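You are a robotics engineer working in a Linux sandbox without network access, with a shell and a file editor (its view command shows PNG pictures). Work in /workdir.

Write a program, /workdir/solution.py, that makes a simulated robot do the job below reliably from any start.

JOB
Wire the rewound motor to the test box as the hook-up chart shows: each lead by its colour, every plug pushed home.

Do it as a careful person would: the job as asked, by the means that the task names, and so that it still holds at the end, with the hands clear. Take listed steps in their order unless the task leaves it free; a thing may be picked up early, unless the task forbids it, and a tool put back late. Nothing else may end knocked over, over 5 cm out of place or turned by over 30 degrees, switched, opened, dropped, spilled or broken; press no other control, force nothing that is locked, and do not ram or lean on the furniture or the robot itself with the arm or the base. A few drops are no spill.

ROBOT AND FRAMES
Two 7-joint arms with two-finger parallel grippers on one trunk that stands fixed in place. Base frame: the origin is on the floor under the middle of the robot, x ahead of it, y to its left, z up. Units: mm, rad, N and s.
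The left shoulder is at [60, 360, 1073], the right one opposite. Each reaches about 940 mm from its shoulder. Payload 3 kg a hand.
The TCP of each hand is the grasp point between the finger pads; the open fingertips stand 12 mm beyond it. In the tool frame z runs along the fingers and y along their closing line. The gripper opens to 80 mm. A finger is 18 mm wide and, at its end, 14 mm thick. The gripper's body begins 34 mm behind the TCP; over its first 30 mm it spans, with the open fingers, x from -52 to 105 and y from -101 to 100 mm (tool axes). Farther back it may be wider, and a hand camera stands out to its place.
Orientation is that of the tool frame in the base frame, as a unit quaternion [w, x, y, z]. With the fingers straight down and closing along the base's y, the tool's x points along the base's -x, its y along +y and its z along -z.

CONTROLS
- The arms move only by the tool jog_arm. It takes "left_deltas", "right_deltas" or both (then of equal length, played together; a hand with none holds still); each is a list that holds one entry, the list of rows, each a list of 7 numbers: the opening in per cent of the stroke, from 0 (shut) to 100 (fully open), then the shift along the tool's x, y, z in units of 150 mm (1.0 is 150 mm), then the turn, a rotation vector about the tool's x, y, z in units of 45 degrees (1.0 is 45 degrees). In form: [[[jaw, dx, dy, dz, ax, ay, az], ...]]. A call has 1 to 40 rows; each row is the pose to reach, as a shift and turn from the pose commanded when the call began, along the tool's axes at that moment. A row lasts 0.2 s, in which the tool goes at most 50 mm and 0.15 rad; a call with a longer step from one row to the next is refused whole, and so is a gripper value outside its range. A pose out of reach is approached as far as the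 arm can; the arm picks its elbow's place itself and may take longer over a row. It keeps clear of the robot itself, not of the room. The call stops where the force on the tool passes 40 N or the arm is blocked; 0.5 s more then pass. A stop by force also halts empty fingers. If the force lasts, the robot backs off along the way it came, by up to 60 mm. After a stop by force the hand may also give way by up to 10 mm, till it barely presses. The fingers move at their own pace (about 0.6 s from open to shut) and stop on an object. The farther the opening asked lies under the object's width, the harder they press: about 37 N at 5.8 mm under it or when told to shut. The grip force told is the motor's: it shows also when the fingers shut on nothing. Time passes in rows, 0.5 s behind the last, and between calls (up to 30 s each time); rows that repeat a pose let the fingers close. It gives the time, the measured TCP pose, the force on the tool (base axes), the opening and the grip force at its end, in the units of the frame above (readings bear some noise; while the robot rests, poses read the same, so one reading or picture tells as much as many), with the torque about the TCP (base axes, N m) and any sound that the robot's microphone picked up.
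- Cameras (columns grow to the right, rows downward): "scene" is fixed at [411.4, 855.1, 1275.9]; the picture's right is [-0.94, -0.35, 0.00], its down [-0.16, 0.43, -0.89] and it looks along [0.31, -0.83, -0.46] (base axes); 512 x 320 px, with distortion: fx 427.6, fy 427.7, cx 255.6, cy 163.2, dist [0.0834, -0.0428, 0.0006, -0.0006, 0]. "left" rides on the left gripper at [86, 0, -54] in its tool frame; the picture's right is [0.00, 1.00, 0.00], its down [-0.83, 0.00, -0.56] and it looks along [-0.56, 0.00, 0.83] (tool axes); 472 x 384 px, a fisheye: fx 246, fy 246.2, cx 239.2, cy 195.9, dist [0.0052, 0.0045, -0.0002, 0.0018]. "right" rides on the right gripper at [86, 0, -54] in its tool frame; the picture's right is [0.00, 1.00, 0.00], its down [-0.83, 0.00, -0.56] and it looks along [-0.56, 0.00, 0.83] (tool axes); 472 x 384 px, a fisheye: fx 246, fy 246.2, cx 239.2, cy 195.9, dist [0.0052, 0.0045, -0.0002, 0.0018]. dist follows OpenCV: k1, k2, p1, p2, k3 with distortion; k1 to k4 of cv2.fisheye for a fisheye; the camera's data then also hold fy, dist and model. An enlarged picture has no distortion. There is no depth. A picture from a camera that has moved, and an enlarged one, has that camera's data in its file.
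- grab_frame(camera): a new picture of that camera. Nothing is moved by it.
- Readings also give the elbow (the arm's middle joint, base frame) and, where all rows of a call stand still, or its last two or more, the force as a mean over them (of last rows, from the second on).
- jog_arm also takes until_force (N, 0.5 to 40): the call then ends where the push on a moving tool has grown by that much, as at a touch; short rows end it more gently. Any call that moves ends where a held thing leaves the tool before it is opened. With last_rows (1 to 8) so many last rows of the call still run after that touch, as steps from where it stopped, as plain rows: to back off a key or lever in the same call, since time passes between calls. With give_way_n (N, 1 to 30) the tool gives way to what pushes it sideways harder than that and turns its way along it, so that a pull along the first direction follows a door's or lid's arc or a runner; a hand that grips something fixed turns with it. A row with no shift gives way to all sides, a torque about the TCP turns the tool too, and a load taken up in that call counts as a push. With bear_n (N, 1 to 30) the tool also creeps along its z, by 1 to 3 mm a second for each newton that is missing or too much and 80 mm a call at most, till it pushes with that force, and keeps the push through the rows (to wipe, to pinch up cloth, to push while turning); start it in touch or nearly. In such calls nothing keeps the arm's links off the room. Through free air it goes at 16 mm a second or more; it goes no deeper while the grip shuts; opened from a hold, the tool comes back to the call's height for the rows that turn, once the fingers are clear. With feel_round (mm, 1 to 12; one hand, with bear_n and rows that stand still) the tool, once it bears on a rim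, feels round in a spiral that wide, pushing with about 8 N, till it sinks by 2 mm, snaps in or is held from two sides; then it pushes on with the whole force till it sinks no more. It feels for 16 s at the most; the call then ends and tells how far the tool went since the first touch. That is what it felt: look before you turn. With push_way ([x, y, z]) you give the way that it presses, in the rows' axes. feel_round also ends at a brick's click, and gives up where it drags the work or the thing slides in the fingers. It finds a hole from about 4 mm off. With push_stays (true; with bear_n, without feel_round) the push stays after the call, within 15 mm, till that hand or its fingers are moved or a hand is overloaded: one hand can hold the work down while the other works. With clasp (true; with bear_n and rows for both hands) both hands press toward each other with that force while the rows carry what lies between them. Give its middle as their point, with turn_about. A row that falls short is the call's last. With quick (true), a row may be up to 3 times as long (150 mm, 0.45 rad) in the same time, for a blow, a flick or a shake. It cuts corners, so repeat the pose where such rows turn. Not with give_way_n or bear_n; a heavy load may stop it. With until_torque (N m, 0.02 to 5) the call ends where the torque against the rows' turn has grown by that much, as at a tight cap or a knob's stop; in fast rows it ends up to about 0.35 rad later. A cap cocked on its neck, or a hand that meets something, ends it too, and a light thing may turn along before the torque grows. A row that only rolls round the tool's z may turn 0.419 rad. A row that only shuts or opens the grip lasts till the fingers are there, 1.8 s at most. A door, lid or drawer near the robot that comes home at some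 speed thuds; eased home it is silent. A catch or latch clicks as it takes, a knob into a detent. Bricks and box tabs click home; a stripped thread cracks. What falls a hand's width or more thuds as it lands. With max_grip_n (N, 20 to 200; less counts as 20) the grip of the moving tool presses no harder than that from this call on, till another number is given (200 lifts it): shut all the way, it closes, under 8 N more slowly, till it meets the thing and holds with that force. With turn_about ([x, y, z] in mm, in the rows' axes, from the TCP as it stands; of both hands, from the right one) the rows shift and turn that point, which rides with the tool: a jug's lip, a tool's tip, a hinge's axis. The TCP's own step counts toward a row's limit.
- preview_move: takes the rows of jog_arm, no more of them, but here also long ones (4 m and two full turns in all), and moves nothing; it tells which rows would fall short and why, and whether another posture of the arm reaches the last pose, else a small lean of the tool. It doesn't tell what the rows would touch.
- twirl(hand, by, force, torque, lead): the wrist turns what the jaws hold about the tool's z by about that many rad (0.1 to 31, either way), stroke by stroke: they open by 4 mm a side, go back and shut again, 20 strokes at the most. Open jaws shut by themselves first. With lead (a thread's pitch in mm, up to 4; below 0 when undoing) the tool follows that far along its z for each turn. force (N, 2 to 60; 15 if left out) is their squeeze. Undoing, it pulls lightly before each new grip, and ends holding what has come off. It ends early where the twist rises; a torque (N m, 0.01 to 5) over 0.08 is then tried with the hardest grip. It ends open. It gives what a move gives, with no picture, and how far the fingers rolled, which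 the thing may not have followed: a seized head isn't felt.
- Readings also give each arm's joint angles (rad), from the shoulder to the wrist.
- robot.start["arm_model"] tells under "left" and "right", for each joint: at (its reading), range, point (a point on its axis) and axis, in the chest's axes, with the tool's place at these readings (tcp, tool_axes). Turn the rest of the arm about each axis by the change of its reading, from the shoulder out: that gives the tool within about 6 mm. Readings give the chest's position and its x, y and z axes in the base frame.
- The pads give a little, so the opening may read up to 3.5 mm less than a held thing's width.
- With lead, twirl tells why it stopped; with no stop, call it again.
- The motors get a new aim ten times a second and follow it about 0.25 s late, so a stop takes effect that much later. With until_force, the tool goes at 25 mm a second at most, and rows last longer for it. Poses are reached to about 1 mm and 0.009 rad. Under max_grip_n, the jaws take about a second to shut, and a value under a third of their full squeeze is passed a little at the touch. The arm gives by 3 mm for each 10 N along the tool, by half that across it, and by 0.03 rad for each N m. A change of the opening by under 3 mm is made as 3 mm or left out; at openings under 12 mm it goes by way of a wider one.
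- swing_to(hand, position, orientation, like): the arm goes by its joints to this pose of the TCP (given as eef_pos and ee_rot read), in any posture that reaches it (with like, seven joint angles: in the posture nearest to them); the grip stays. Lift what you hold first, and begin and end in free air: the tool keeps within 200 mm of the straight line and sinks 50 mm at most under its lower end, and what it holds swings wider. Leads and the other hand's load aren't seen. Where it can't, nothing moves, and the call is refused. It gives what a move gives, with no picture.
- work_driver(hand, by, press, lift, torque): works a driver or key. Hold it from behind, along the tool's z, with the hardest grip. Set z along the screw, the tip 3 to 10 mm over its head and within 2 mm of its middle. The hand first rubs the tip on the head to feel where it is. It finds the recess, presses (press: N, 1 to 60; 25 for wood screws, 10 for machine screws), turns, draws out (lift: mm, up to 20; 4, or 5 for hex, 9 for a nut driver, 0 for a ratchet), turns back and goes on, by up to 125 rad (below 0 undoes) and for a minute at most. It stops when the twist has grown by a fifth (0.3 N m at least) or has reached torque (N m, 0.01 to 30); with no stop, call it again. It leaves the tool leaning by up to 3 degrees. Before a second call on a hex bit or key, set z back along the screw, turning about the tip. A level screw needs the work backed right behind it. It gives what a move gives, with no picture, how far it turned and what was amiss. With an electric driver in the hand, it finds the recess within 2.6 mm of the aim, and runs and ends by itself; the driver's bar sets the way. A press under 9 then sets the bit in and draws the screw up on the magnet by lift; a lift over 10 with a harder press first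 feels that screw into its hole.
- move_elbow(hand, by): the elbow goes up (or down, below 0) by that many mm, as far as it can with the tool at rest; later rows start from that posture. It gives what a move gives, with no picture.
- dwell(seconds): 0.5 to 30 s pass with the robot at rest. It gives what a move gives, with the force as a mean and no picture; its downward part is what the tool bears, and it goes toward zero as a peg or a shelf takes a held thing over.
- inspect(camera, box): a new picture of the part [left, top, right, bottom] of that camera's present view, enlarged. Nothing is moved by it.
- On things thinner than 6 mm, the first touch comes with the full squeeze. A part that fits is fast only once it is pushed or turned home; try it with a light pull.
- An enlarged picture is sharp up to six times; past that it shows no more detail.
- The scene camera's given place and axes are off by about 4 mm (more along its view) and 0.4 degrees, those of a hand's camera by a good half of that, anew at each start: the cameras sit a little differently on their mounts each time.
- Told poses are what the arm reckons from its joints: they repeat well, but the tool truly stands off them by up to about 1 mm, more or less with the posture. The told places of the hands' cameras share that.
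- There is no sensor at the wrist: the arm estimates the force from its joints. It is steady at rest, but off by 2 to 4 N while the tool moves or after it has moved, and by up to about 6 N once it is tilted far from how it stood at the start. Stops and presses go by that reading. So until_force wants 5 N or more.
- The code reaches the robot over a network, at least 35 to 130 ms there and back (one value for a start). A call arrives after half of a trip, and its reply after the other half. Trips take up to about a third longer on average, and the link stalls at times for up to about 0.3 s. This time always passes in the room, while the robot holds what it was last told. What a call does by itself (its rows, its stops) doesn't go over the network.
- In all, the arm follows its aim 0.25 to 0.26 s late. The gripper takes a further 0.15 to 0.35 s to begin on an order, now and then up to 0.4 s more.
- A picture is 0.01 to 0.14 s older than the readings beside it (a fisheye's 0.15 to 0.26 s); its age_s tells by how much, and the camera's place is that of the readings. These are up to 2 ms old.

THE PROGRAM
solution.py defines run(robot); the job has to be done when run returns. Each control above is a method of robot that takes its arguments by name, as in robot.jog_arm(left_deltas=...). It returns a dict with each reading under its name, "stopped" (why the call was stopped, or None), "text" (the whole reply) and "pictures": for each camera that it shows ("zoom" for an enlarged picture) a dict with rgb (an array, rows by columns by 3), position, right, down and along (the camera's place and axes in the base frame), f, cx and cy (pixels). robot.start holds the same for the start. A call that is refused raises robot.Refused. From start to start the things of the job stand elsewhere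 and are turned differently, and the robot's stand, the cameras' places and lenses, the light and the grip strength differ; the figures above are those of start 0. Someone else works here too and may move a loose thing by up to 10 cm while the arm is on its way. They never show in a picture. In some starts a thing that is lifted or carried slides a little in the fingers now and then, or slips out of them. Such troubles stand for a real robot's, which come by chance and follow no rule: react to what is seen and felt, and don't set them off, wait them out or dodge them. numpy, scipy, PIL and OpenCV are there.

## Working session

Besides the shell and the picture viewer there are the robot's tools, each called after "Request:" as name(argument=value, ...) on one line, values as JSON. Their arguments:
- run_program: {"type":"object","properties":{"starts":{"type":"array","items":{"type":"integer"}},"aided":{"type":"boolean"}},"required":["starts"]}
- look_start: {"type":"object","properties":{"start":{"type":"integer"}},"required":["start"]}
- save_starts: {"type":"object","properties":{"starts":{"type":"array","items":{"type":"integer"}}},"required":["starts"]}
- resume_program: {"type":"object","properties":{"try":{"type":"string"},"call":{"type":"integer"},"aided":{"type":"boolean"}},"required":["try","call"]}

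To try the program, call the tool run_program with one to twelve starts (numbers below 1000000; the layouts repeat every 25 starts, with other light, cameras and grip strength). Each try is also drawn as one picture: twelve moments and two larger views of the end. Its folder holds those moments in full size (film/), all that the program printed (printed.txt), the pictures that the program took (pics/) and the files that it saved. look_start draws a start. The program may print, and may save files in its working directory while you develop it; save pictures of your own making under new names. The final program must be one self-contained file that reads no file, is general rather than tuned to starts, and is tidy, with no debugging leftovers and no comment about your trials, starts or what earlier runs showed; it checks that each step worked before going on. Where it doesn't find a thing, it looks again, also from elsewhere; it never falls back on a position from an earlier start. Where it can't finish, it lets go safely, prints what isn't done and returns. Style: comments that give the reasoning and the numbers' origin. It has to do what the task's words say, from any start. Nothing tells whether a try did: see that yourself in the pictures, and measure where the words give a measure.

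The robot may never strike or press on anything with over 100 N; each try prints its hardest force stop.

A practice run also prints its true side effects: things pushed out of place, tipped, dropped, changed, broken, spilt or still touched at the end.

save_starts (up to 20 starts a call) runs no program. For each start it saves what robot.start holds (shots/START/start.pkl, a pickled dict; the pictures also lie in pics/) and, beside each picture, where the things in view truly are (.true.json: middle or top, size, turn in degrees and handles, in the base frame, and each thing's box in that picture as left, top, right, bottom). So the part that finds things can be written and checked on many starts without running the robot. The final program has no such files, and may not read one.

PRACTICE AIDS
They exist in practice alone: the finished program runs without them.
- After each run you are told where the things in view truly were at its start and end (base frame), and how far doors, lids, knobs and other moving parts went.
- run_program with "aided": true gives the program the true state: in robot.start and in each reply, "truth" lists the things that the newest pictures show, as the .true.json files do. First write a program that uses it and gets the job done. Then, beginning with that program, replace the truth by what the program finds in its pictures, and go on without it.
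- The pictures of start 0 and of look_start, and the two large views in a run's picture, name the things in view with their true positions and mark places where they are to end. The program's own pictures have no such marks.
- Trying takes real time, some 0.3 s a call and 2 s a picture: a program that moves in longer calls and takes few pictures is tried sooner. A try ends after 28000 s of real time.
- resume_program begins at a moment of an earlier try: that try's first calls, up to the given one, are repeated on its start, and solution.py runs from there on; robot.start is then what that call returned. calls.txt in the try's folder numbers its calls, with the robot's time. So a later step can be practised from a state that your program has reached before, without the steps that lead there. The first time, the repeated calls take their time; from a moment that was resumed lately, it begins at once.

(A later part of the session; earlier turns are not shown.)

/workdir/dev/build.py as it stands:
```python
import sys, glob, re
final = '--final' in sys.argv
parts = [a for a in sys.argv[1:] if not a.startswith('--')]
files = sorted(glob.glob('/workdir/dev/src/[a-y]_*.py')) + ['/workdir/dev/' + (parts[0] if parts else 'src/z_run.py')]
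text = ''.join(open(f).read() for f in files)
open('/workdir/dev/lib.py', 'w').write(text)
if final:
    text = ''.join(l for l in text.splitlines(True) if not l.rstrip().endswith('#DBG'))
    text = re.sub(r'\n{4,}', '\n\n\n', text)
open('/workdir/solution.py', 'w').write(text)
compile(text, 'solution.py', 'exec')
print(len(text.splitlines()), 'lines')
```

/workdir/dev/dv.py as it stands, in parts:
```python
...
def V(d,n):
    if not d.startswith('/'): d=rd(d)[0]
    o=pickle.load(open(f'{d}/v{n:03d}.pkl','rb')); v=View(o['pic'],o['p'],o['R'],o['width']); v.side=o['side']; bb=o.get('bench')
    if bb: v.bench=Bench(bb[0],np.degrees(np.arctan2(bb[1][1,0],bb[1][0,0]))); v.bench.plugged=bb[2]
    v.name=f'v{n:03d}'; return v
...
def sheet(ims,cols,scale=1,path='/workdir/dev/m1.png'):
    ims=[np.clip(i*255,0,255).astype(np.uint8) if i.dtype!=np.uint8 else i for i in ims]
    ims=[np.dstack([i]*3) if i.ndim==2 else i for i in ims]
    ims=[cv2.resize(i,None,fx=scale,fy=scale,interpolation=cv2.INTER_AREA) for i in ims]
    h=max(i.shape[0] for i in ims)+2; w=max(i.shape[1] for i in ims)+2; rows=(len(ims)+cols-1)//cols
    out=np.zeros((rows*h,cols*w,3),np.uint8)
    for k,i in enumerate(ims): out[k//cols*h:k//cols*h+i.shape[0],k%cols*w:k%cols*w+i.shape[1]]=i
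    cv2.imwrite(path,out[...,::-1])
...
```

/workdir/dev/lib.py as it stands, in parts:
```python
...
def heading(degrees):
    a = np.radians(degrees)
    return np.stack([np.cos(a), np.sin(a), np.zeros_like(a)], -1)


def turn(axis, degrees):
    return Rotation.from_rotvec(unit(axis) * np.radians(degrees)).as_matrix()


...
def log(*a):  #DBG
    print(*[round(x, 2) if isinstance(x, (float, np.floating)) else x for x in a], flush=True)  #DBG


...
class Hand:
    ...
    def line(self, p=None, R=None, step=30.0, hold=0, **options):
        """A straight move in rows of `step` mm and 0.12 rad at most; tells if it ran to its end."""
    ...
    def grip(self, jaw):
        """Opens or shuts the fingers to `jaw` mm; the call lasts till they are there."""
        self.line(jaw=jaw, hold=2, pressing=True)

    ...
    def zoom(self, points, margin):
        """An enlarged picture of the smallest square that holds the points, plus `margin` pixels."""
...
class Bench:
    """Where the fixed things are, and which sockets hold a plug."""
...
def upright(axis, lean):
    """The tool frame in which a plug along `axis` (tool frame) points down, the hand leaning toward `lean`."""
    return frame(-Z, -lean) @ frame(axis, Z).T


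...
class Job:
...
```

Request:
resume_program(try="runs/018_start0", call=51)

```text
start 0: the program ran to its end; ended at 93 s after 25 calls; force stops 0; side effects: test white lead a is still touched; test white lead is still touched; picture: runs/019_start0/film.png
truly, at the start (base frame, mm): red test lead middle [614.0, 246.0, 722.0]; red plug middle [560.0, 155.0, 726.0], turned -13.0 degrees; red plug middle [602.0, 141.0, 726.0], turned 148.0 degrees; blue test lead middle [604.0, -404.0, 723.0]; blue plug middle [575.0, -303.0, 726.0], turned 173.0 degrees; blue plug middle [619.0, -300.0, 726.0], turned 116.0 degrees; yellow test lead middle [691.0, 324.0, 722.0]; yellow plug middle [655.0, 225.0, 726.0], turned -5.0 degrees; yellow plug middle [698.0, 219.0, 726.0], turned 164.0 degrees; black test lead middle [679.0, -416.0, 723.0]; black plug middle [665.0, -311.0, 726.0], turned 165.0 degrees; black plug middle [709.0, -315.0, 726.0], turned 5.0 degrees; green test lead middle [799.0, 270.0, 722.0]; green plug middle [795.0, 165.0, 726.0], turned 15.0 degrees; green plug middle [838.0, 172.0, 726.0], turned -176.0 degrees; white test lead middle [757.0, -358.0, 723.0]
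truly, at the end (base frame, mm): red test lead middle [614.0, 246.0, 722.0]; red plug middle [560.0, 155.0, 726.0], turned -13.0 degrees; red plug middle [602.0, 141.0, 726.0], turned 148.0 degrees; blue test lead middle [604.0, -404.0, 723.0]; blue plug middle [575.0, -303.0, 726.0], turned 173.0 degrees; blue plug middle [619.0, -300.0, 726.0], turned 116.0 degrees; yellow test lead middle [691.0, 324.0, 722.0]; yellow plug middle [655.0, 225.0, 726.0], turned -5.0 degrees; yellow plug middle [698.0, 219.0, 726.0], turned 164.0 degrees; black test lead middle [679.0, -416.0, 723.0]; black plug middle [665.0, -311.0, 726.0], turned 165.0 degrees; black plug middle [709.0, -315.0, 726.0], turned 5.0 degrees; green test lead middle [799.0, 270.0, 722.0]; green plug middle [795.0, 165.0, 726.0], turned 15.0 degrees; green plug middle [838.0, 172.0, 726.0], turned -176.0 degrees; white test lead middle [805.0, -198.0, 789.0]
 -0.05] 11.1
6 [  1.76   0.94 -10.35] F [ 3.   2.7 29. ] give [ 4.94  2.41 18.69] False [ 0.52 -1.75  0.07] 11.1
7 [  1.67   1.03 -11.46] F [ 1.  1. 29.] give [ 4.5   2.15 18.97] False [ 0.49 -1.61  0.06] 11.1
   picture 1 right t 81.1
([-0.9, -0.3, 0.0], 1.5) [  1.73   1.05 -11.55] F [ 4.3  2.1 28.3] give [ 5.92  2.64 18.87] False [ 0.54 -1.71 -0.05] 11.1
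([-0.9, -0.3, 0.0], 3) [  1.79   0.94 -11.63] F [10.2  3.8 26.3] give [ 7.23  2.93 18.77] False [ 0.66 -1.95  0.09] 11.1
([-0.9, -0.3, 0.0], 4.5) [ -0.19  -0.16 -13.04] F [ 8.9  2.8 24.9] give [ 6.75  2.31 17.37] False [ 0.67 -1.84 -0.01] 11.1
([0.9, 0.3, -0.0], 1.5) [ -0.3    0.1  -13.81] F [-10.9  -1.9  27.7] give [ 1.48  0.86 16.67] False [ 0.32 -1.05 -0.07] 11.1
([0.9, 0.3, -0.0], 3) [ -0.09   0.49 -14.52] F [-14.1  -3.5  25.9] give [ 0.36  0.77 15.97] False [ 0.29 -0.91 -0.08] 11.2
([0.9, 0.3, -0.0], 4.5) [  0.68   0.59 -16.54] F [-13.9  -3.8  23.6] give [-0.16  0.48 13.97] False [ 0.15 -0.71 -0.1 ] 11.3
([0.3, -0.9, 0.0], 1.5) [  1.02   0.67 -16.6 ] F [-0.6  3.7 21.5] give [ 3.61  3.17 13.87] False [ 0.57 -1.23 -0.02] 11.3
([0.3, -0.9, 0.0], 3) [  1.03   0.64 -16.7 ] F [ 2.1  5.9 20.5] give [ 3.12  4.48 13.77] False [ 0.66 -1.25  0.14] 11.3
([0.3, -0.9, 0.0], 4.5) [  1.02   0.5  -16.7 ] F [ 1.4  7.3 20.6] give [ 2.63  5.7  13.77] False [ 0.73 -1.23  0.28] 11.3
([-0.3, 0.9, -0.0], 1.5) [  0.98   0.34 -16.7 ] F [ 1.9 -1.3 19.5] give [ 4.59  0.23 13.77] False [ 0.23 -1.17 -0.11] 11.3
([-0.3, 0.9, -0.0], 3) [  0.99   0.38 -16.69] F [ 2.8 -2.5 19.5] give [ 5.07 -1.09 13.77] False [ 0.15 -1.19 -0.25] 11.3
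([-0.3, 0.9, -0.0], 4.5) [  0.89   0.58 -16.79] F [ 3.5 -3.6 19.4] give [ 5.46 -2.31 13.67] False [ 0.15 -1.19 -0.25] 11.3
time_s: 92.7
left_eef_pos: [480.0, 479.9, 1000.2]
left_ee_rot: [0.0, -0.001, 1.0, -0.001]
left_force: [-0.6, -0.5, 0.1]
left_wrist_torque: [0.04, 0.0, 0.04]
left_grip_width: 79.9
left_gripper_force: 0.1
left_joint angles: [-0.159, -0.236, -0.12, 2.529, -0.035, 0.848, -0.25]
left_elbow: [64.1, 371.0, 1399.1]
right_eef_pos: [757.6, -111.0, 779.9]
right_ee_rot: [0.279, -0.156, 0.946, 0.045]
right_force: [3.5, -3.6, 19.4]
right_wrist_torque: [0.09, -0.21, -0.07]
right_grip_width: 11.3
right_gripper_force: 36.9
right_joint angles: [0.272, 1.211, 0.229, 0.869, 2.737, -0.52, -2.882]
right_elbow: [366.9, -255.1, 1109.0]
right joints allow a turn about the tool's z of: [4.887, -1.047]
chest position: [-0.3, -0.1, 1073.0]
chest axes: [[1.0, 0.0, 0.0005], [0.0, 1.0, 0.0], [-0.0005, 0.0, 1.0]]
```

```bash
cd /workdir; head -12 runs/019_start0/printed.txt | sed -E 's/ +/ /g'; cd dev;  python -c "
from dv import *
vs=[V('018_start0',15),V('019_start0',1)]
sheet([v.rgb[::-1,::-1] for v in vs],4,0.8)
"
```

```text
start [ 0.79 0.59 -4.86] F [ 2.3 -1.4 3.7] give [0. 0. 0.] False [0. 0. 0.] 10.9
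regrasp [ 0.77 0.58 -4.89] F [ 0.8 0.9 -0.4] give [0.5 0.3 0.8] False [ 0.13 -0.09 0.03] 10.9
8 [ 1.23 0.69 -5.33] F [ 0.4 -0.2 12.4] give [1.92 0.79 8.3 ] False [ 0.31 -0.79 -0.19] 10.9
0 [ 1.34 0.67 -5.33] F [-1.3 -0.4 16.2] give [ 2.1 1.01 10.8 ] False [ 0.28 -0.8 -0.08] 10.9
1 [ 1.18 0.8 -5.51] F [-4. -1.2 21.6] give [ 2.22 1.37 13.1 ] False [ 0.31 -1.02 -0.09] 10.9
2 [ 1.44 0.82 -5.59] F [-3.6 -1.1 24.2] give [ 3.28 1.79 15.5 ] False [ 0.35 -1.27 -0.08] 10.9
3 [ 1.59 1.03 -5.67] F [-2.4 0.8 26.7] give [ 4.16 2.29 17.9 ] False [ 0.5 -1.5 -0.04] 10.9
4 [ 1.76 1.14 -6.56] F [ 0.4 0.4 27.8] give [ 4.9 2.41 19.07] False [ 0.52 -1.6 -0.05] 10.9
5 [ 1.66 1.14 -8.86] F [ 0.5 0.4 28. ] give [ 4.88 2.51 18.51] False [ 0.52 -1.6 -0.05] 11.1
6 [ 1.76 0.94 -10.35] F [ 3. 2.7 29. ] give [ 4.94 2.41 18.69] False [ 0.52 -1.75 0.07] 11.1
7 [ 1.67 1.03 -11.46] F [ 1. 1. 29.] give [ 4.5 2.15 18.97] False [ 0.49 -1.61 0.06] 11.1
 picture 1 right t 81.1
```

View /workdir/dev/m1.png

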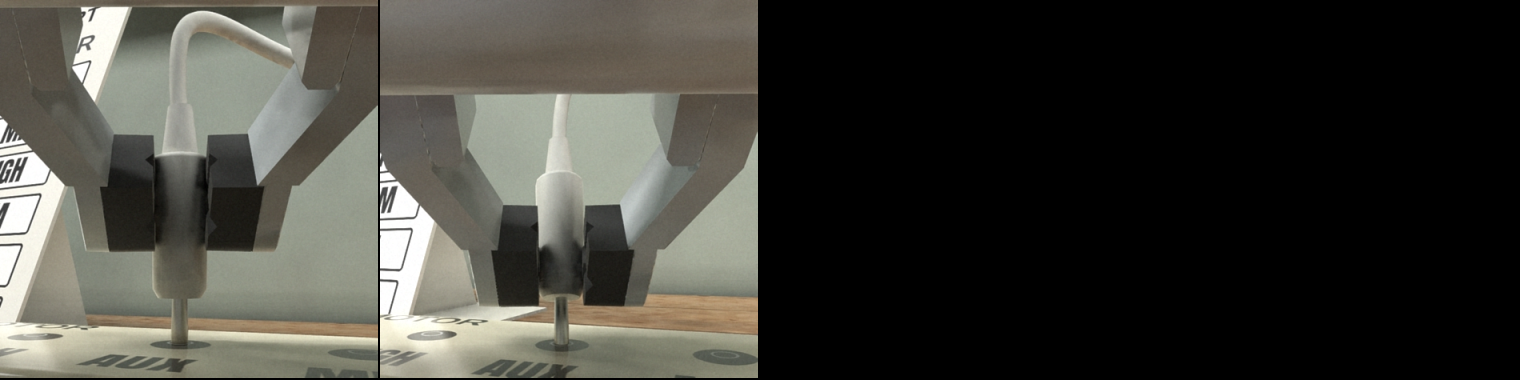

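```bash
cd /workdir/dev; cat > e3.py <<'EOF'


def run(robot):
    job = Job(robot)
    b = job.bench = job.left.bench = job.right.bench = Bench(np.array([644.82,-53.32,759.8]), 0.0)
    hand = job.right; hand.jaw = 0
    tip = np.array([22.13,-2.47,35.3]); lean = heading(199.); side = np.cross(Z, lean)
    hole = hand.p + hand.R @ tip - np.array([0.79,0.59,-4.86])
    def show(s):
        d = hand.p + hand.R @ tip - hole
        log(s, np.array([d @ lean, d @ side, d[2]]), 'F', np.array([hand.force @ lean, hand.force @ side, hand.force[2]]), 'snap' in hand.text, [l for l in hand.text.split('\n') if 'torque' in l and 'right' in l][0][-22:])
    show('start'); log(hand.q)
    stem = hand.p + hand.R @ (tip * (1, 0, 1))
    hand.grip(18)
    R = upright(turn(Y, 32) @ Z, lean)
    hand.line(stem + 39 * Z + 4 * lean, R, hold=1)
    hand.grip(0)
    tip = (stem - hand.p) @ hand.R + tip * Y
    show('regrasp')
    hand.line(hand.aim - 11 * Z + 2 * lean, pressing=True, hold=2); show('11')
    a = hand.aim
    for m in (2, 4, 6):
        for k in range(0, 360, 90):
            if 'snap' in hand.text: return
            hand.line(a + m * turn(Z, k) @ lean, pressing=True, hold=1); show((m, k))
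    hand.zoom([hole - 5 * Z, hole + 60 * Z], 10)
EOF
python build.py e3.py
```

```text
1070 lines
```

Request:
resume_program(try="runs/018_start0", call=51)

```text
start 0: the program crashed; ended at 67 s after 0 calls; force stops 0; side effects: test white lead a is still touched; picture: runs/020_start0/film.png
truly, at the start (base frame, mm): red test lead middle [614.0, 246.0, 722.0]; red plug middle [560.0, 155.0, 726.0], turned -13.0 degrees; red plug middle [602.0, 141.0, 726.0], turned 148.0 degrees; blue test lead middle [604.0, -404.0, 723.0]; blue plug middle [575.0, -303.0, 726.0], turned 173.0 degrees; blue plug middle [619.0, -300.0, 726.0], turned 116.0 degrees; yellow test lead middle [691.0, 324.0, 722.0]; yellow plug middle [655.0, 225.0, 726.0], turned -5.0 degrees; yellow plug middle [698.0, 219.0, 726.0], turned 164.0 degrees; black test lead middle [679.0, -416.0, 723.0]; black plug middle [665.0, -311.0, 726.0], turned 165.0 degrees; black plug middle [709.0, -315.0, 726.0], turned 5.0 degrees; green test lead middle [799.0, 270.0, 722.0]; green plug middle [795.0, 165.0, 726.0], turned 15.0 degrees; green plug middle [838.0, 172.0, 726.0], turned -176.0 degrees; white test lead middle [757.0, -358.0, 723.0]
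truly, at the end (base frame, mm): red test lead middle [614.0, 246.0, 722.0]; red plug middle [560.0, 155.0, 726.0], turned -13.0 degrees; red plug middle [602.0, 141.0, 726.0], turned 148.0 degrees; blue test lead middle [604.0, -404.0, 723.0]; blue plug middle [575.0, -303.0, 726.0], turned 173.0 degrees; blue plug middle [619.0, -300.0, 726.0], turned 116.0 degrees; yellow test lead middle [691.0, 324.0, 722.0]; yellow plug middle [655.0, 225.0, 726.0], turned -5.0 degrees; yellow plug middle [698.0, 219.0, 726.0], turned 164.0 degrees; black test lead middle [679.0, -416.0, 723.0]; black plug middle [665.0, -311.0, 726.0], turned 165.0 degrees; black plug middle [709.0, -315.0, 726.0], turned 5.0 degrees; green test lead middle [799.0, 270.0, 722.0]; green plug middle [795.0, 165.0, 726.0], turned 15.0 degrees; green plug middle [838.0, 172.0, 726.0], turned -176.0 degrees; white test lead middle [808.0, -196.0, 791.0]
Traceback (most recent call last):
  File "solution.py", line 1056, in run
    show('start'); log(hand.q)
    ~~~~^^^^^^^^^
  File "solution.py", line 1055, in show
    log(s, np.array([d @ lean, d @ side, d[2]]), 'F', np.array([hand.force @ lean, hand.force @ side, hand.force[2]]), 'snap' in hand.text, [l for l in hand.text.split('\n') if 'torque' in l and 'right' in l][0][-22:])
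                                                                                                                                            ~~~~~~~~~~~~~~~~~~~~~~~~~~~~~~~~~~~~~~~~~~~~~~~~~~~~~~~~~~~~~~~~~~~~^^^
IndexError: list index out of range
```

```bash
cd /workdir/dev && ls && wc -l src/*.py && cat src/a_geo.py src/b_arm.py
```

```text
base.py
build.py
cam.py
dv.py
e1.py
e2.py
e3.py
e4.py
e5.py
f_job_old.py
kin.py
lg.sh
lib.py
m1.png
m2.png
m3.png
mont.py
show.py
spy.py
src
t1.py
t2.py
t3.py
t4.py
t5.py
t6.py
t7.py
  200 src/a_geo.py
  175 src/b_arm.py
  129 src/c_bench.py
  119 src/d_plugs.py
   83 src/e_fine.py
  338 src/f_job.py
 1044 total
import cv2
import numpy as np
from scipy import ndimage
from scipy.spatial.transform import Rotation
import pickle, time  #DBG
np.set_printoptions(precision=2, suppress=True, linewidth=200)  #DBG

X, Y, Z = np.eye(3)


# ---------------------------------------------------------------- geometry

def norm(v):
    return np.linalg.norm(v, axis=-1)


def unit(v):
    v = np.asarray(v, float)
    return v / (norm(v)[..., None] + 1e-12)


def level(v):
    """The horizontal part of a vector."""
    return np.asarray(v, float) * (1, 1, 0)


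def heading(degrees):
    a = np.radians(degrees)
    return np.stack([np.cos(a), np.sin(a), np.zeros_like(a)], -1)


def turn(axis, degrees):
    return Rotation.from_rotvec(unit(axis) * np.radians(degrees)).as_matrix()


def rotvec(R):
    return Rotation.from_matrix(R).as_rotvec()


def frame(z, x):
    """The tool frame whose fingers point along z, with the camera on the side of x."""
    z = unit(z)
    x = unit(x - z * (x @ z))
    return np.column_stack([x, np.cross(z, x), z])


def ramp(value, zero, one):
    return np.clip((value - zero) / (one - zero), 0, 1)


# ---------------------------------------------------------------- the hand's shape (tool frame)

CAMERA = np.array([86.0, 0, -54])
CAMERA_AXES = np.array([[0, 1, 0], [-0.83, 0, -0.56], [-0.56, 0, 0.83]])     # right, down, along
FINGERTIP = 12.5


def block(x, y, z):
    """Points on the surface of a box, 11 mm apart at most, so that no plug slips between them."""
    lines = [np.linspace(a, b, int(np.ceil(abs(b - a) / 11)) + 1) for a, b in (x, y, z)]
    points = np.stack(np.meshgrid(*lines, indexing="ij"), -1)
    shell = np.ones(points.shape[:3], bool)
    shell[1:-1, 1:-1, 1:-1] = False
    return points[shell]


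FINGER = block((-9, 9), (0, 14), (-34, FINGERTIP))
FINGER[:, 1] *= 1 + 0.8 * ramp(FINGER[:, 2], 0, -25)        # 14 mm thick at its end, 25 at its root
RIGID_PARTS = [block((-21, 21), (-101, 101), (-56, -34)),                       # palm
               block((-30, 30), (-101, 101), (-105, -67)),                      # body
               block((-42, 42), (-42, 42), (-160, -116)),                       # wrist
               block((-52, -28), (-18, 18), (-80, -44)),                        # the camera's counterweight
               block((30, 75), (-5, 5), (-88, -78)),                            # its bracket
               CAMERA + block((-14, 14), (-10, 12), (-23, 0)) @ CAMERA_AXES]    # the camera


def hand_parts(opening):
    """The two fingers, then the rest of the hand."""
    finger = FINGER + (0, opening / 2, 0)
    return [finger, finger * (1, -1, 1), *RIGID_PARTS]


# ---------------------------------------------------------------- pictures

# In the plane of log red/green and log blue/green, where grey lies at the origin:
WOOD = (0.25, -0.29)
# Direction in degrees, and the strength of a pixel that is half lead and half background.
HUES = {"red": (-6, 0.45), "yellow": (-83, 0.58), "green": (-143, 0.28), "blue": (129, 0.24)}


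class View:
    """A picture of a hand camera (fisheye) or an enlarged part of it (pinhole)."""

    def __init__(self, pic, p, R, width):
        self.p, self.R, self.width = p, R, width        # how its hand stood
        self.pic = pic  #DBG
        self.rgb = np.ascontiguousarray(pic["rgb"])
        self.eye = np.array(pic["position"], float)
        # The axes are told with few digits; the nearest true rotation is better than they are.
        u, _, vt = np.linalg.svd(np.array([pic["right"], pic["down"], pic["along"]], float))
        self.axes = u @ vt
        self.focal = np.array([pic["f"], pic.get("fy", pic["f"])])
        self.centre = np.array([pic["cx"], pic["cy"]])
        self.fisheye = pic["dist"] if pic.get("model") == "fisheye" else None
        self.tones, self.maps, self.bench = None, {}, None

    def project(self, points):
        c = (np.asarray(points, float) - self.eye) @ self.axes.T
        if self.fisheye is None:
            scale = 1 / np.maximum(c[..., 2], 1e-3)
        else:
            r = norm(c[..., :2]) + 1e-9
            t = np.arctan2(r, c[..., 2])
            scale = t * np.polyval([*self.fisheye[::-1], 1], t * t) / r
        return c[..., :2] * scale[..., None] * self.focal + self.centre

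    def ray(self, pixel):
        a = (np.asarray(pixel, float) - self.centre) / self.focal
        if self.fisheye is None:
            return unit(np.concatenate([a, np.ones_like(a[..., :1])], -1)) @ self.axes
        t = r = norm(a)[..., None] + 1e-9
        for _ in range(5):
            t = r / np.polyval([*self.fisheye[::-1], 1], t * t)
        return np.concatenate([np.sin(t) * a / r, np.cos(t)], -1) @ self.axes

    def on_plane(self, pixel, z):
        d = self.ray(pixel)
        return self.eye + d * (z - self.eye[2]) / np.minimum(d[..., 2:], -1e-3)

    def sample(self, image, points):
        """Values of an image of this view at points in space; 0 outside it."""
        return sample(image, self.project(points))

    def colours(self):
        """Log brightness and chroma (log red/green, log blue/green), freed of exposure and colour cast."""
        if self.tones is None:
            c = np.log(cv2.GaussianBlur(self.rgb.astype(np.float32), (0, 0), 0.7) + 8)
            light, chroma = c.mean(-1), c[..., [0, 2]] - c[..., [1]]
            # The bench's wood fills most of a picture that looks down, and serves as the reference.
            some, wood = chroma[::4, ::4].reshape(-1, 2), np.array(WOOD)
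            for reach in (0.25, 0.15, 0.1):
                near = some[norm(some - wood) < reach]
                wood = np.median(near, 0) if len(near) else wood
            # Brightness is taken against the wood close by, since the arm casts shadows.
            weight = (norm(chroma - wood) < 0.1).astype(np.float32) + 1e-4
            around = cv2.blur(light * weight, (91, 91)) / cv2.blur(weight, (91, 91))
            self.tones = np.dstack([light - around, chroma - wood + WOOD]).astype(np.float32)
        return self.tones

    def likeness(self, colour):
        """For each pixel, from 0 to 1, how well it fits a lead of this colour (or the wood)."""
        if colour not in self.maps:
            light, a, b = np.moveaxis(self.colours(), -1, 0)
            if colour in HUES:
                (cos, sin, _), half = heading(HUES[colour][0]), HUES[colour][1]
                fit = ramp(a * cos + b * sin - np.abs(b * cos - a * sin), half - 0.12, half + 0.12)
            elif colour == "wood":
                fit = ramp(np.hypot(a - WOOD[0], b - WOOD[1]), 0.25, 0.15)
            else:
                shade = ramp(light, 0.15, -0.1) if colour == "black" else ramp(light, 0.12, 0.36)
                # Along the edge of a blue thing, blue and brown mix to grey.
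                fit = ramp(np.hypot(a, b), 0.29, 0.17) * shade * (1 - cv2.dilate(self.likeness("blue"), np.ones((7, 7))))
                fit = fit * self.outside(self.bench.solids, 7)       # the boxes and the motor are grey too
            own = [self.p + part @ self.R.T for part in hand_parts(self.width)[:3]]
            self.maps[colour] = (fit * self.outside(own, 9)).astype(np.float32)
        return self.maps[colour]

    def softened(self, colour, distance):
        """The likeness blurred by about 1 mm at that distance, so that a fit has one top and no plateau."""
        key = colour, max(round(0.9 * self.focal[0] / distance), 1)
        if key not in self.maps:
            self.maps[key] = cv2.GaussianBlur(self.likeness(colour), (0, 0), key[1] - 0.3)
        return self.maps[key]

    def outside(self, solids, margin):
        """1 outside the outlines of convex solids, each given as points."""
        mask = np.ones(self.rgb.shape[:2], np.uint8)
        for points in solids:
            points = points[unit(points - self.eye) @ self.axes[2] > 0.2]
            if len(points) > 2:
                cv2.fillConvexPoly(mask, cv2.convexHull(self.project(points).astype(np.int32)), 0)
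        return cv2.erode(mask, np.ones((margin, margin)))


def sample(image, pixels):
    flat = pixels.reshape(-1, 2).astype(np.float32)
    # cv2.remap takes maps of under 32768 columns, so the list is folded.
    folded = np.resize(flat, (len(flat) // 4096 + 1, min(len(flat), 4096), 2))
    out = cv2.remap(image, folded, None, cv2.INTER_LINEAR)
    return out.reshape(-1, *image.shape[2:])[:len(flat)].reshape(pixels.shape[:-1] + image.shape[2:])


def grid(x0, x1, y0, y1, z, step):
    """Points of a horizontal plane, indexed [x, y]."""
    gx, gy = np.meshgrid(np.arange(x0, x1, step), np.arange(y0, y1, step), indexing="ij")
    return np.stack([gx, gy, np.full(gx.shape, float(z))], -1)


def log(*a):  #DBG
    print(*[round(x, 2) if isinstance(x, (float, np.floating)) else x for x in a], flush=True)  #DBG


# ---------------------------------------------------------------- the arms

class Trouble(Exception):
    """A step did not work; the job looks afresh and goes on from what it sees."""


class Kinematics:
    """Forward and inverse kinematics of one arm, from the model that the robot gives."""

    def __init__(self, start, side):
        model, chest = start["arm_model"][side], np.array(start["chest position"])
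        self.zero, self.limits = np.array(model["at"]), np.array(model["range"])
        self.points, self.axes = np.array(model["point"]) + chest, unit(model["axis"])
        self.tcp, self.R = np.array(model["tcp"]) + chest, np.array(model["tool_axes"]).T
        self.shoulder = self.points[1]
        self.cross = [np.cross(np.eye(3), a) for a in self.axes]

    def forward(self, q):
        """TCP, tool frame, and each joint's point and axis, for a list of postures."""
        R, t = np.tile(np.eye(3), (len(q), 1, 1)), np.zeros((len(q), 3))
        points, axes = [], []
        for i, K in enumerate(self.cross):
            points.append(R @ self.points[i] + t)
            axes.append(R @ self.axes[i])
            a = (q[:, i] - self.zero[i])[:, None, None]
            R = R @ (np.eye(3) + np.sin(a) * K + (1 - np.cos(a)) * (K @ K))
            t = points[-1] - R @ self.points[i]
        return R @ self.tcp + t, R @ self.R, np.stack(points, 1), np.stack(axes, 1)

    def inverse(self, p, R, seeds, rounds=50):
        """Damped least squares from each seed; gives the postures and which of them get there."""
        q = np.array(seeds, float)
        for _ in range(rounds):
            at, Rt, points, axes = self.forward(q)
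            miss = np.hstack([(p - at) / 300, rotvec(R @ Rt.transpose(0, 2, 1))])
            Jt = np.concatenate([np.cross(axes, at[:, None] - points) / 300, axes], 2)
            step = (Jt @ np.linalg.solve(Jt.transpose(0, 2, 1) @ Jt + 2e-3 * np.eye(6), miss[..., None]))[..., 0]
            step *= np.minimum(1, 0.4 / (np.abs(step).max(1, keepdims=True) + 1e-9))
            q = np.clip(q + step, self.limits[:, 0] + 0.06, self.limits[:, 1] - 0.06)
        return q, norm(miss) < 1e-3


class Hand:
    """One arm with its gripper and camera."""

    def __init__(self, robot, side):
        self.robot, self.side = robot, side
        self.sign = 1 if side == "left" else -1
        self.kin = Kinematics(robot.start, side)
        self.read(robot.start)
        # Rows count from the commanded pose. The measured one scatters round it by 0.5 mm,
        # too much for a pin's hole, so the commanded pose is kept here.
        self.aim, self.aim_R, self.jaw = self.p, self.R, min(self.width, 80.0)
        self.bench = None

    def read(self, reply):
        w, x, y, z = reply[self.side + "_ee_rot"]
        self.p, self.R = np.array(reply[self.side + "_eef_pos"]), Rotation.from_quat([x, y, z, w]).as_matrix()
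        self.q = np.array(reply[self.side + "_joint angles"])
        self.force = np.array(reply[self.side + "_force"])
        self.width = reply[self.side + "_grip_width"]
        self.stopped, self.text = reply["stopped"], reply["text"]
        self.time = reply["time_s"]  #DBG
        if self.stopped:  #DBG
            log("   stopped", self.side, self.p, self.stopped, self.force)  #DBG

    def rows(self, poses, jaw=None, pressing=False, **options):
        """One jog_arm call through poses (TCP, frame) given in the base frame."""
        if jaw is not None:
            self.jaw = jaw
        rows = [[self.jaw / 0.8, *(self.aim_R.T @ (p - self.aim) / 150), *(rotvec(self.aim_R.T @ R) / (np.pi / 4))]
                for p, R in poses]
        self.read(self.robot.jog_arm(**{self.side + "_deltas": [np.array(rows).tolist()]}, **options))
        self.aim, self.aim_R = poses[-1]
        astray = norm(self.p - self.aim) > 1.5 or norm(rotvec(self.R.T @ self.aim_R)) > 0.015
        if self.stopped or (astray and not pressing):
            self.aim, self.aim_R = self.p, self.R

    def line(self, p=None, R=None, step=30.0, hold=0, **options):
        """A straight move in rows of `step` mm and 0.12 rad at most; tells if it ran to its end."""
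        p = self.aim if p is None else np.asarray(p, float)
        R = self.aim_R if R is None else R
        p0, R0, w = self.aim, self.aim_R, rotvec(self.aim_R.T @ R)
        n = int(max(1, np.ceil(norm(p - p0) / step), np.ceil(norm(w) / 0.12)))
        poses = [(p0 + (p - p0) * s, R0 @ Rotation.from_rotvec(w * s).as_matrix()) for s in np.arange(1, n + 1) / n]
        poses += poses[-1:] * hold
        for i in range(0, len(poses), 40):
            self.rows(poses[i:i + 40], **options)
            if self.stopped:
                return False
        return True

    def grip(self, jaw):
        """Opens or shuts the fingers to `jaw` mm; the call lasts till they are there."""
        self.line(jaw=jaw, hold=2, pressing=True)

    def swing(self, p, R, q):
        x, y, z, w = Rotation.from_matrix(R).as_quat().tolist()
        try:
            self.read(self.robot.swing_to(hand=self.side, position=p.tolist(), orientation=[w, x, y, z], like=q.tolist()))
        except self.robot.Refused as refusal:
            raise Trouble(f"the {self.side} arm cannot swing there: {refusal}")
        self.aim, self.aim_R = self.p, self.R
        if self.stopped or norm(self.p - p) > 10:
            raise Trouble(f"the {self.side} arm was stopped on its way")

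    def posture(self, p, R, bench, spare=10):
        """Joint angles for a pose, close to the present ones and with reach to spare; None if there are none."""
        near = self.q
        out = p - self.kin.shoulder
        if norm(out) > 945:
            return None
        # Both arms count their first joint inward. The wrist may be flipped, and turned any way round.
        inward = -self.sign * np.arctan2(out[1], out[0])
        seeds = [near] + [(inward + swivel, 0.7, -swivel, 1.5, flip, 0.8, roll)
                          for flip, swivel in ((0, 0), (-1.1, 0.3), (-2.1, 0.4), (2.1, -0.4)) for roll in (-3, -1.4, 0.2, 1.6)]
        q, ok = self.kin.inverse(p + spare * unit(out), R, seeds)
        q, ok = self.kin.inverse(p, R, q[ok], 12) if ok.any() else (q, ok)
        if not ok.any():
            return None
        q = q[ok]
        joints = self.kin.forward(q)[2]
        links = np.stack([joints[:, 3], (joints[:, 3] + joints[:, 5]) / 2, joints[:, 5], joints[:, 6]], 1)
        free = (bench.clearance(links).min(1) > 55) & (links[..., 2].min(1) > bench.table + 55)
        room = np.minimum(q - self.kin.limits[:, 0], self.kin.limits[:, 1] - q).min(1)
        cost = norm((q - near) * (1, 1, 1, 1, 0.6, 0.6, 0.4)) + 0.5 * np.abs(q[:, 2]) + 3 * ramp(room, 0.3, 0)
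        return q[free][cost[free].argmin()] if free.any() else None

    def travel(self, bench, p, R, over):
        """Goes up till the hand is `over` mm above the table, across, and down to the pose."""
        def lifted(point, R):
            drop = (np.vstack(hand_parts(self.jaw)) @ R[2]).min()
            return level(point) + Z * max(point[2], bench.table + over - drop)

        start, end = lifted(self.aim, self.aim_R), lifted(p, R)
        if start[2] > self.aim[2] + 3 and not self.line(start):
            raise Trouble("something is in the way of lifting the hand")
        q0, q1 = self.q, self.posture(end, R, bench)
        if q1 is None:
            raise Trouble("no posture reaches the place")
        # Left to itself the arm runs into its joints' stops in a large turn, and one long swing
        # strays too far. So the joints' way is cut into pieces, each put back on the straight line.
        n = int(np.ceil(np.abs(q1 - q0).max() / 0.9))
        for s in np.arange(1, n) / n:
            q = q0[None] + s * (q1 - q0)
            R_between = self.kin.forward(q)[1][0]
            q = self.kin.inverse(lifted(start + s * (end - start), R_between), R_between, q)[0]
            at, R_between = self.kin.forward(q)[:2]
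            self.swing(at[0], R_between[0], q[0])
        self.swing(end, R, q1)
        if end[2] > p[2] + 1 and not self.line(p, R):
            raise Trouble("something is in the way of lowering the hand")

    def look(self, box=None):
        """A picture from the hand's camera, or an enlarged one of the part `box` of it."""
        if box is None:
            pic = self.robot.grab_frame(camera=self.side)["pictures"][self.side]
        else:
            pic = self.robot.inspect(camera=self.side, box=[int(v) for v in box])["pictures"]["zoom"]
        view = View(pic, self.p, self.R, self.width)
        view.bench = self.bench
        Hand.count = getattr(Hand, "count", 0) + 1  #DBG
        log("   picture", Hand.count, self.side, "t", self.time)  #DBG
        pickle.dump(dict(pic=pic, p=self.p, R=self.R, width=self.width, side=self.side, bench=self.bench and (self.bench.origin, self.bench.R, self.bench.plugged)), open(f"v{Hand.count:03d}.pkl", "wb"))  #DBG
        return view

    def zoom(self, points, margin):
        """An enlarged picture of the smallest square that holds the points, plus `margin` pixels."""
        c = ((np.reshape(points, (-1, 3)) - self.p) @ self.R - CAMERA) @ CAMERA_AXES.T
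        uv = unit(c[:, :2]) * np.arctan2(norm(c[:, :2]), c[:, 2])[:, None] * 246 + (239, 196)
        half = np.clip(np.ptp(uv, axis=0).max() / 2 + margin, 39, 150)      # sharp up to six times
        middle = np.clip((uv.max(0) + uv.min(0)) / 2, half, np.array([472, 384]) - half)
        return self.look((*(middle - half), *(middle + half)))
```

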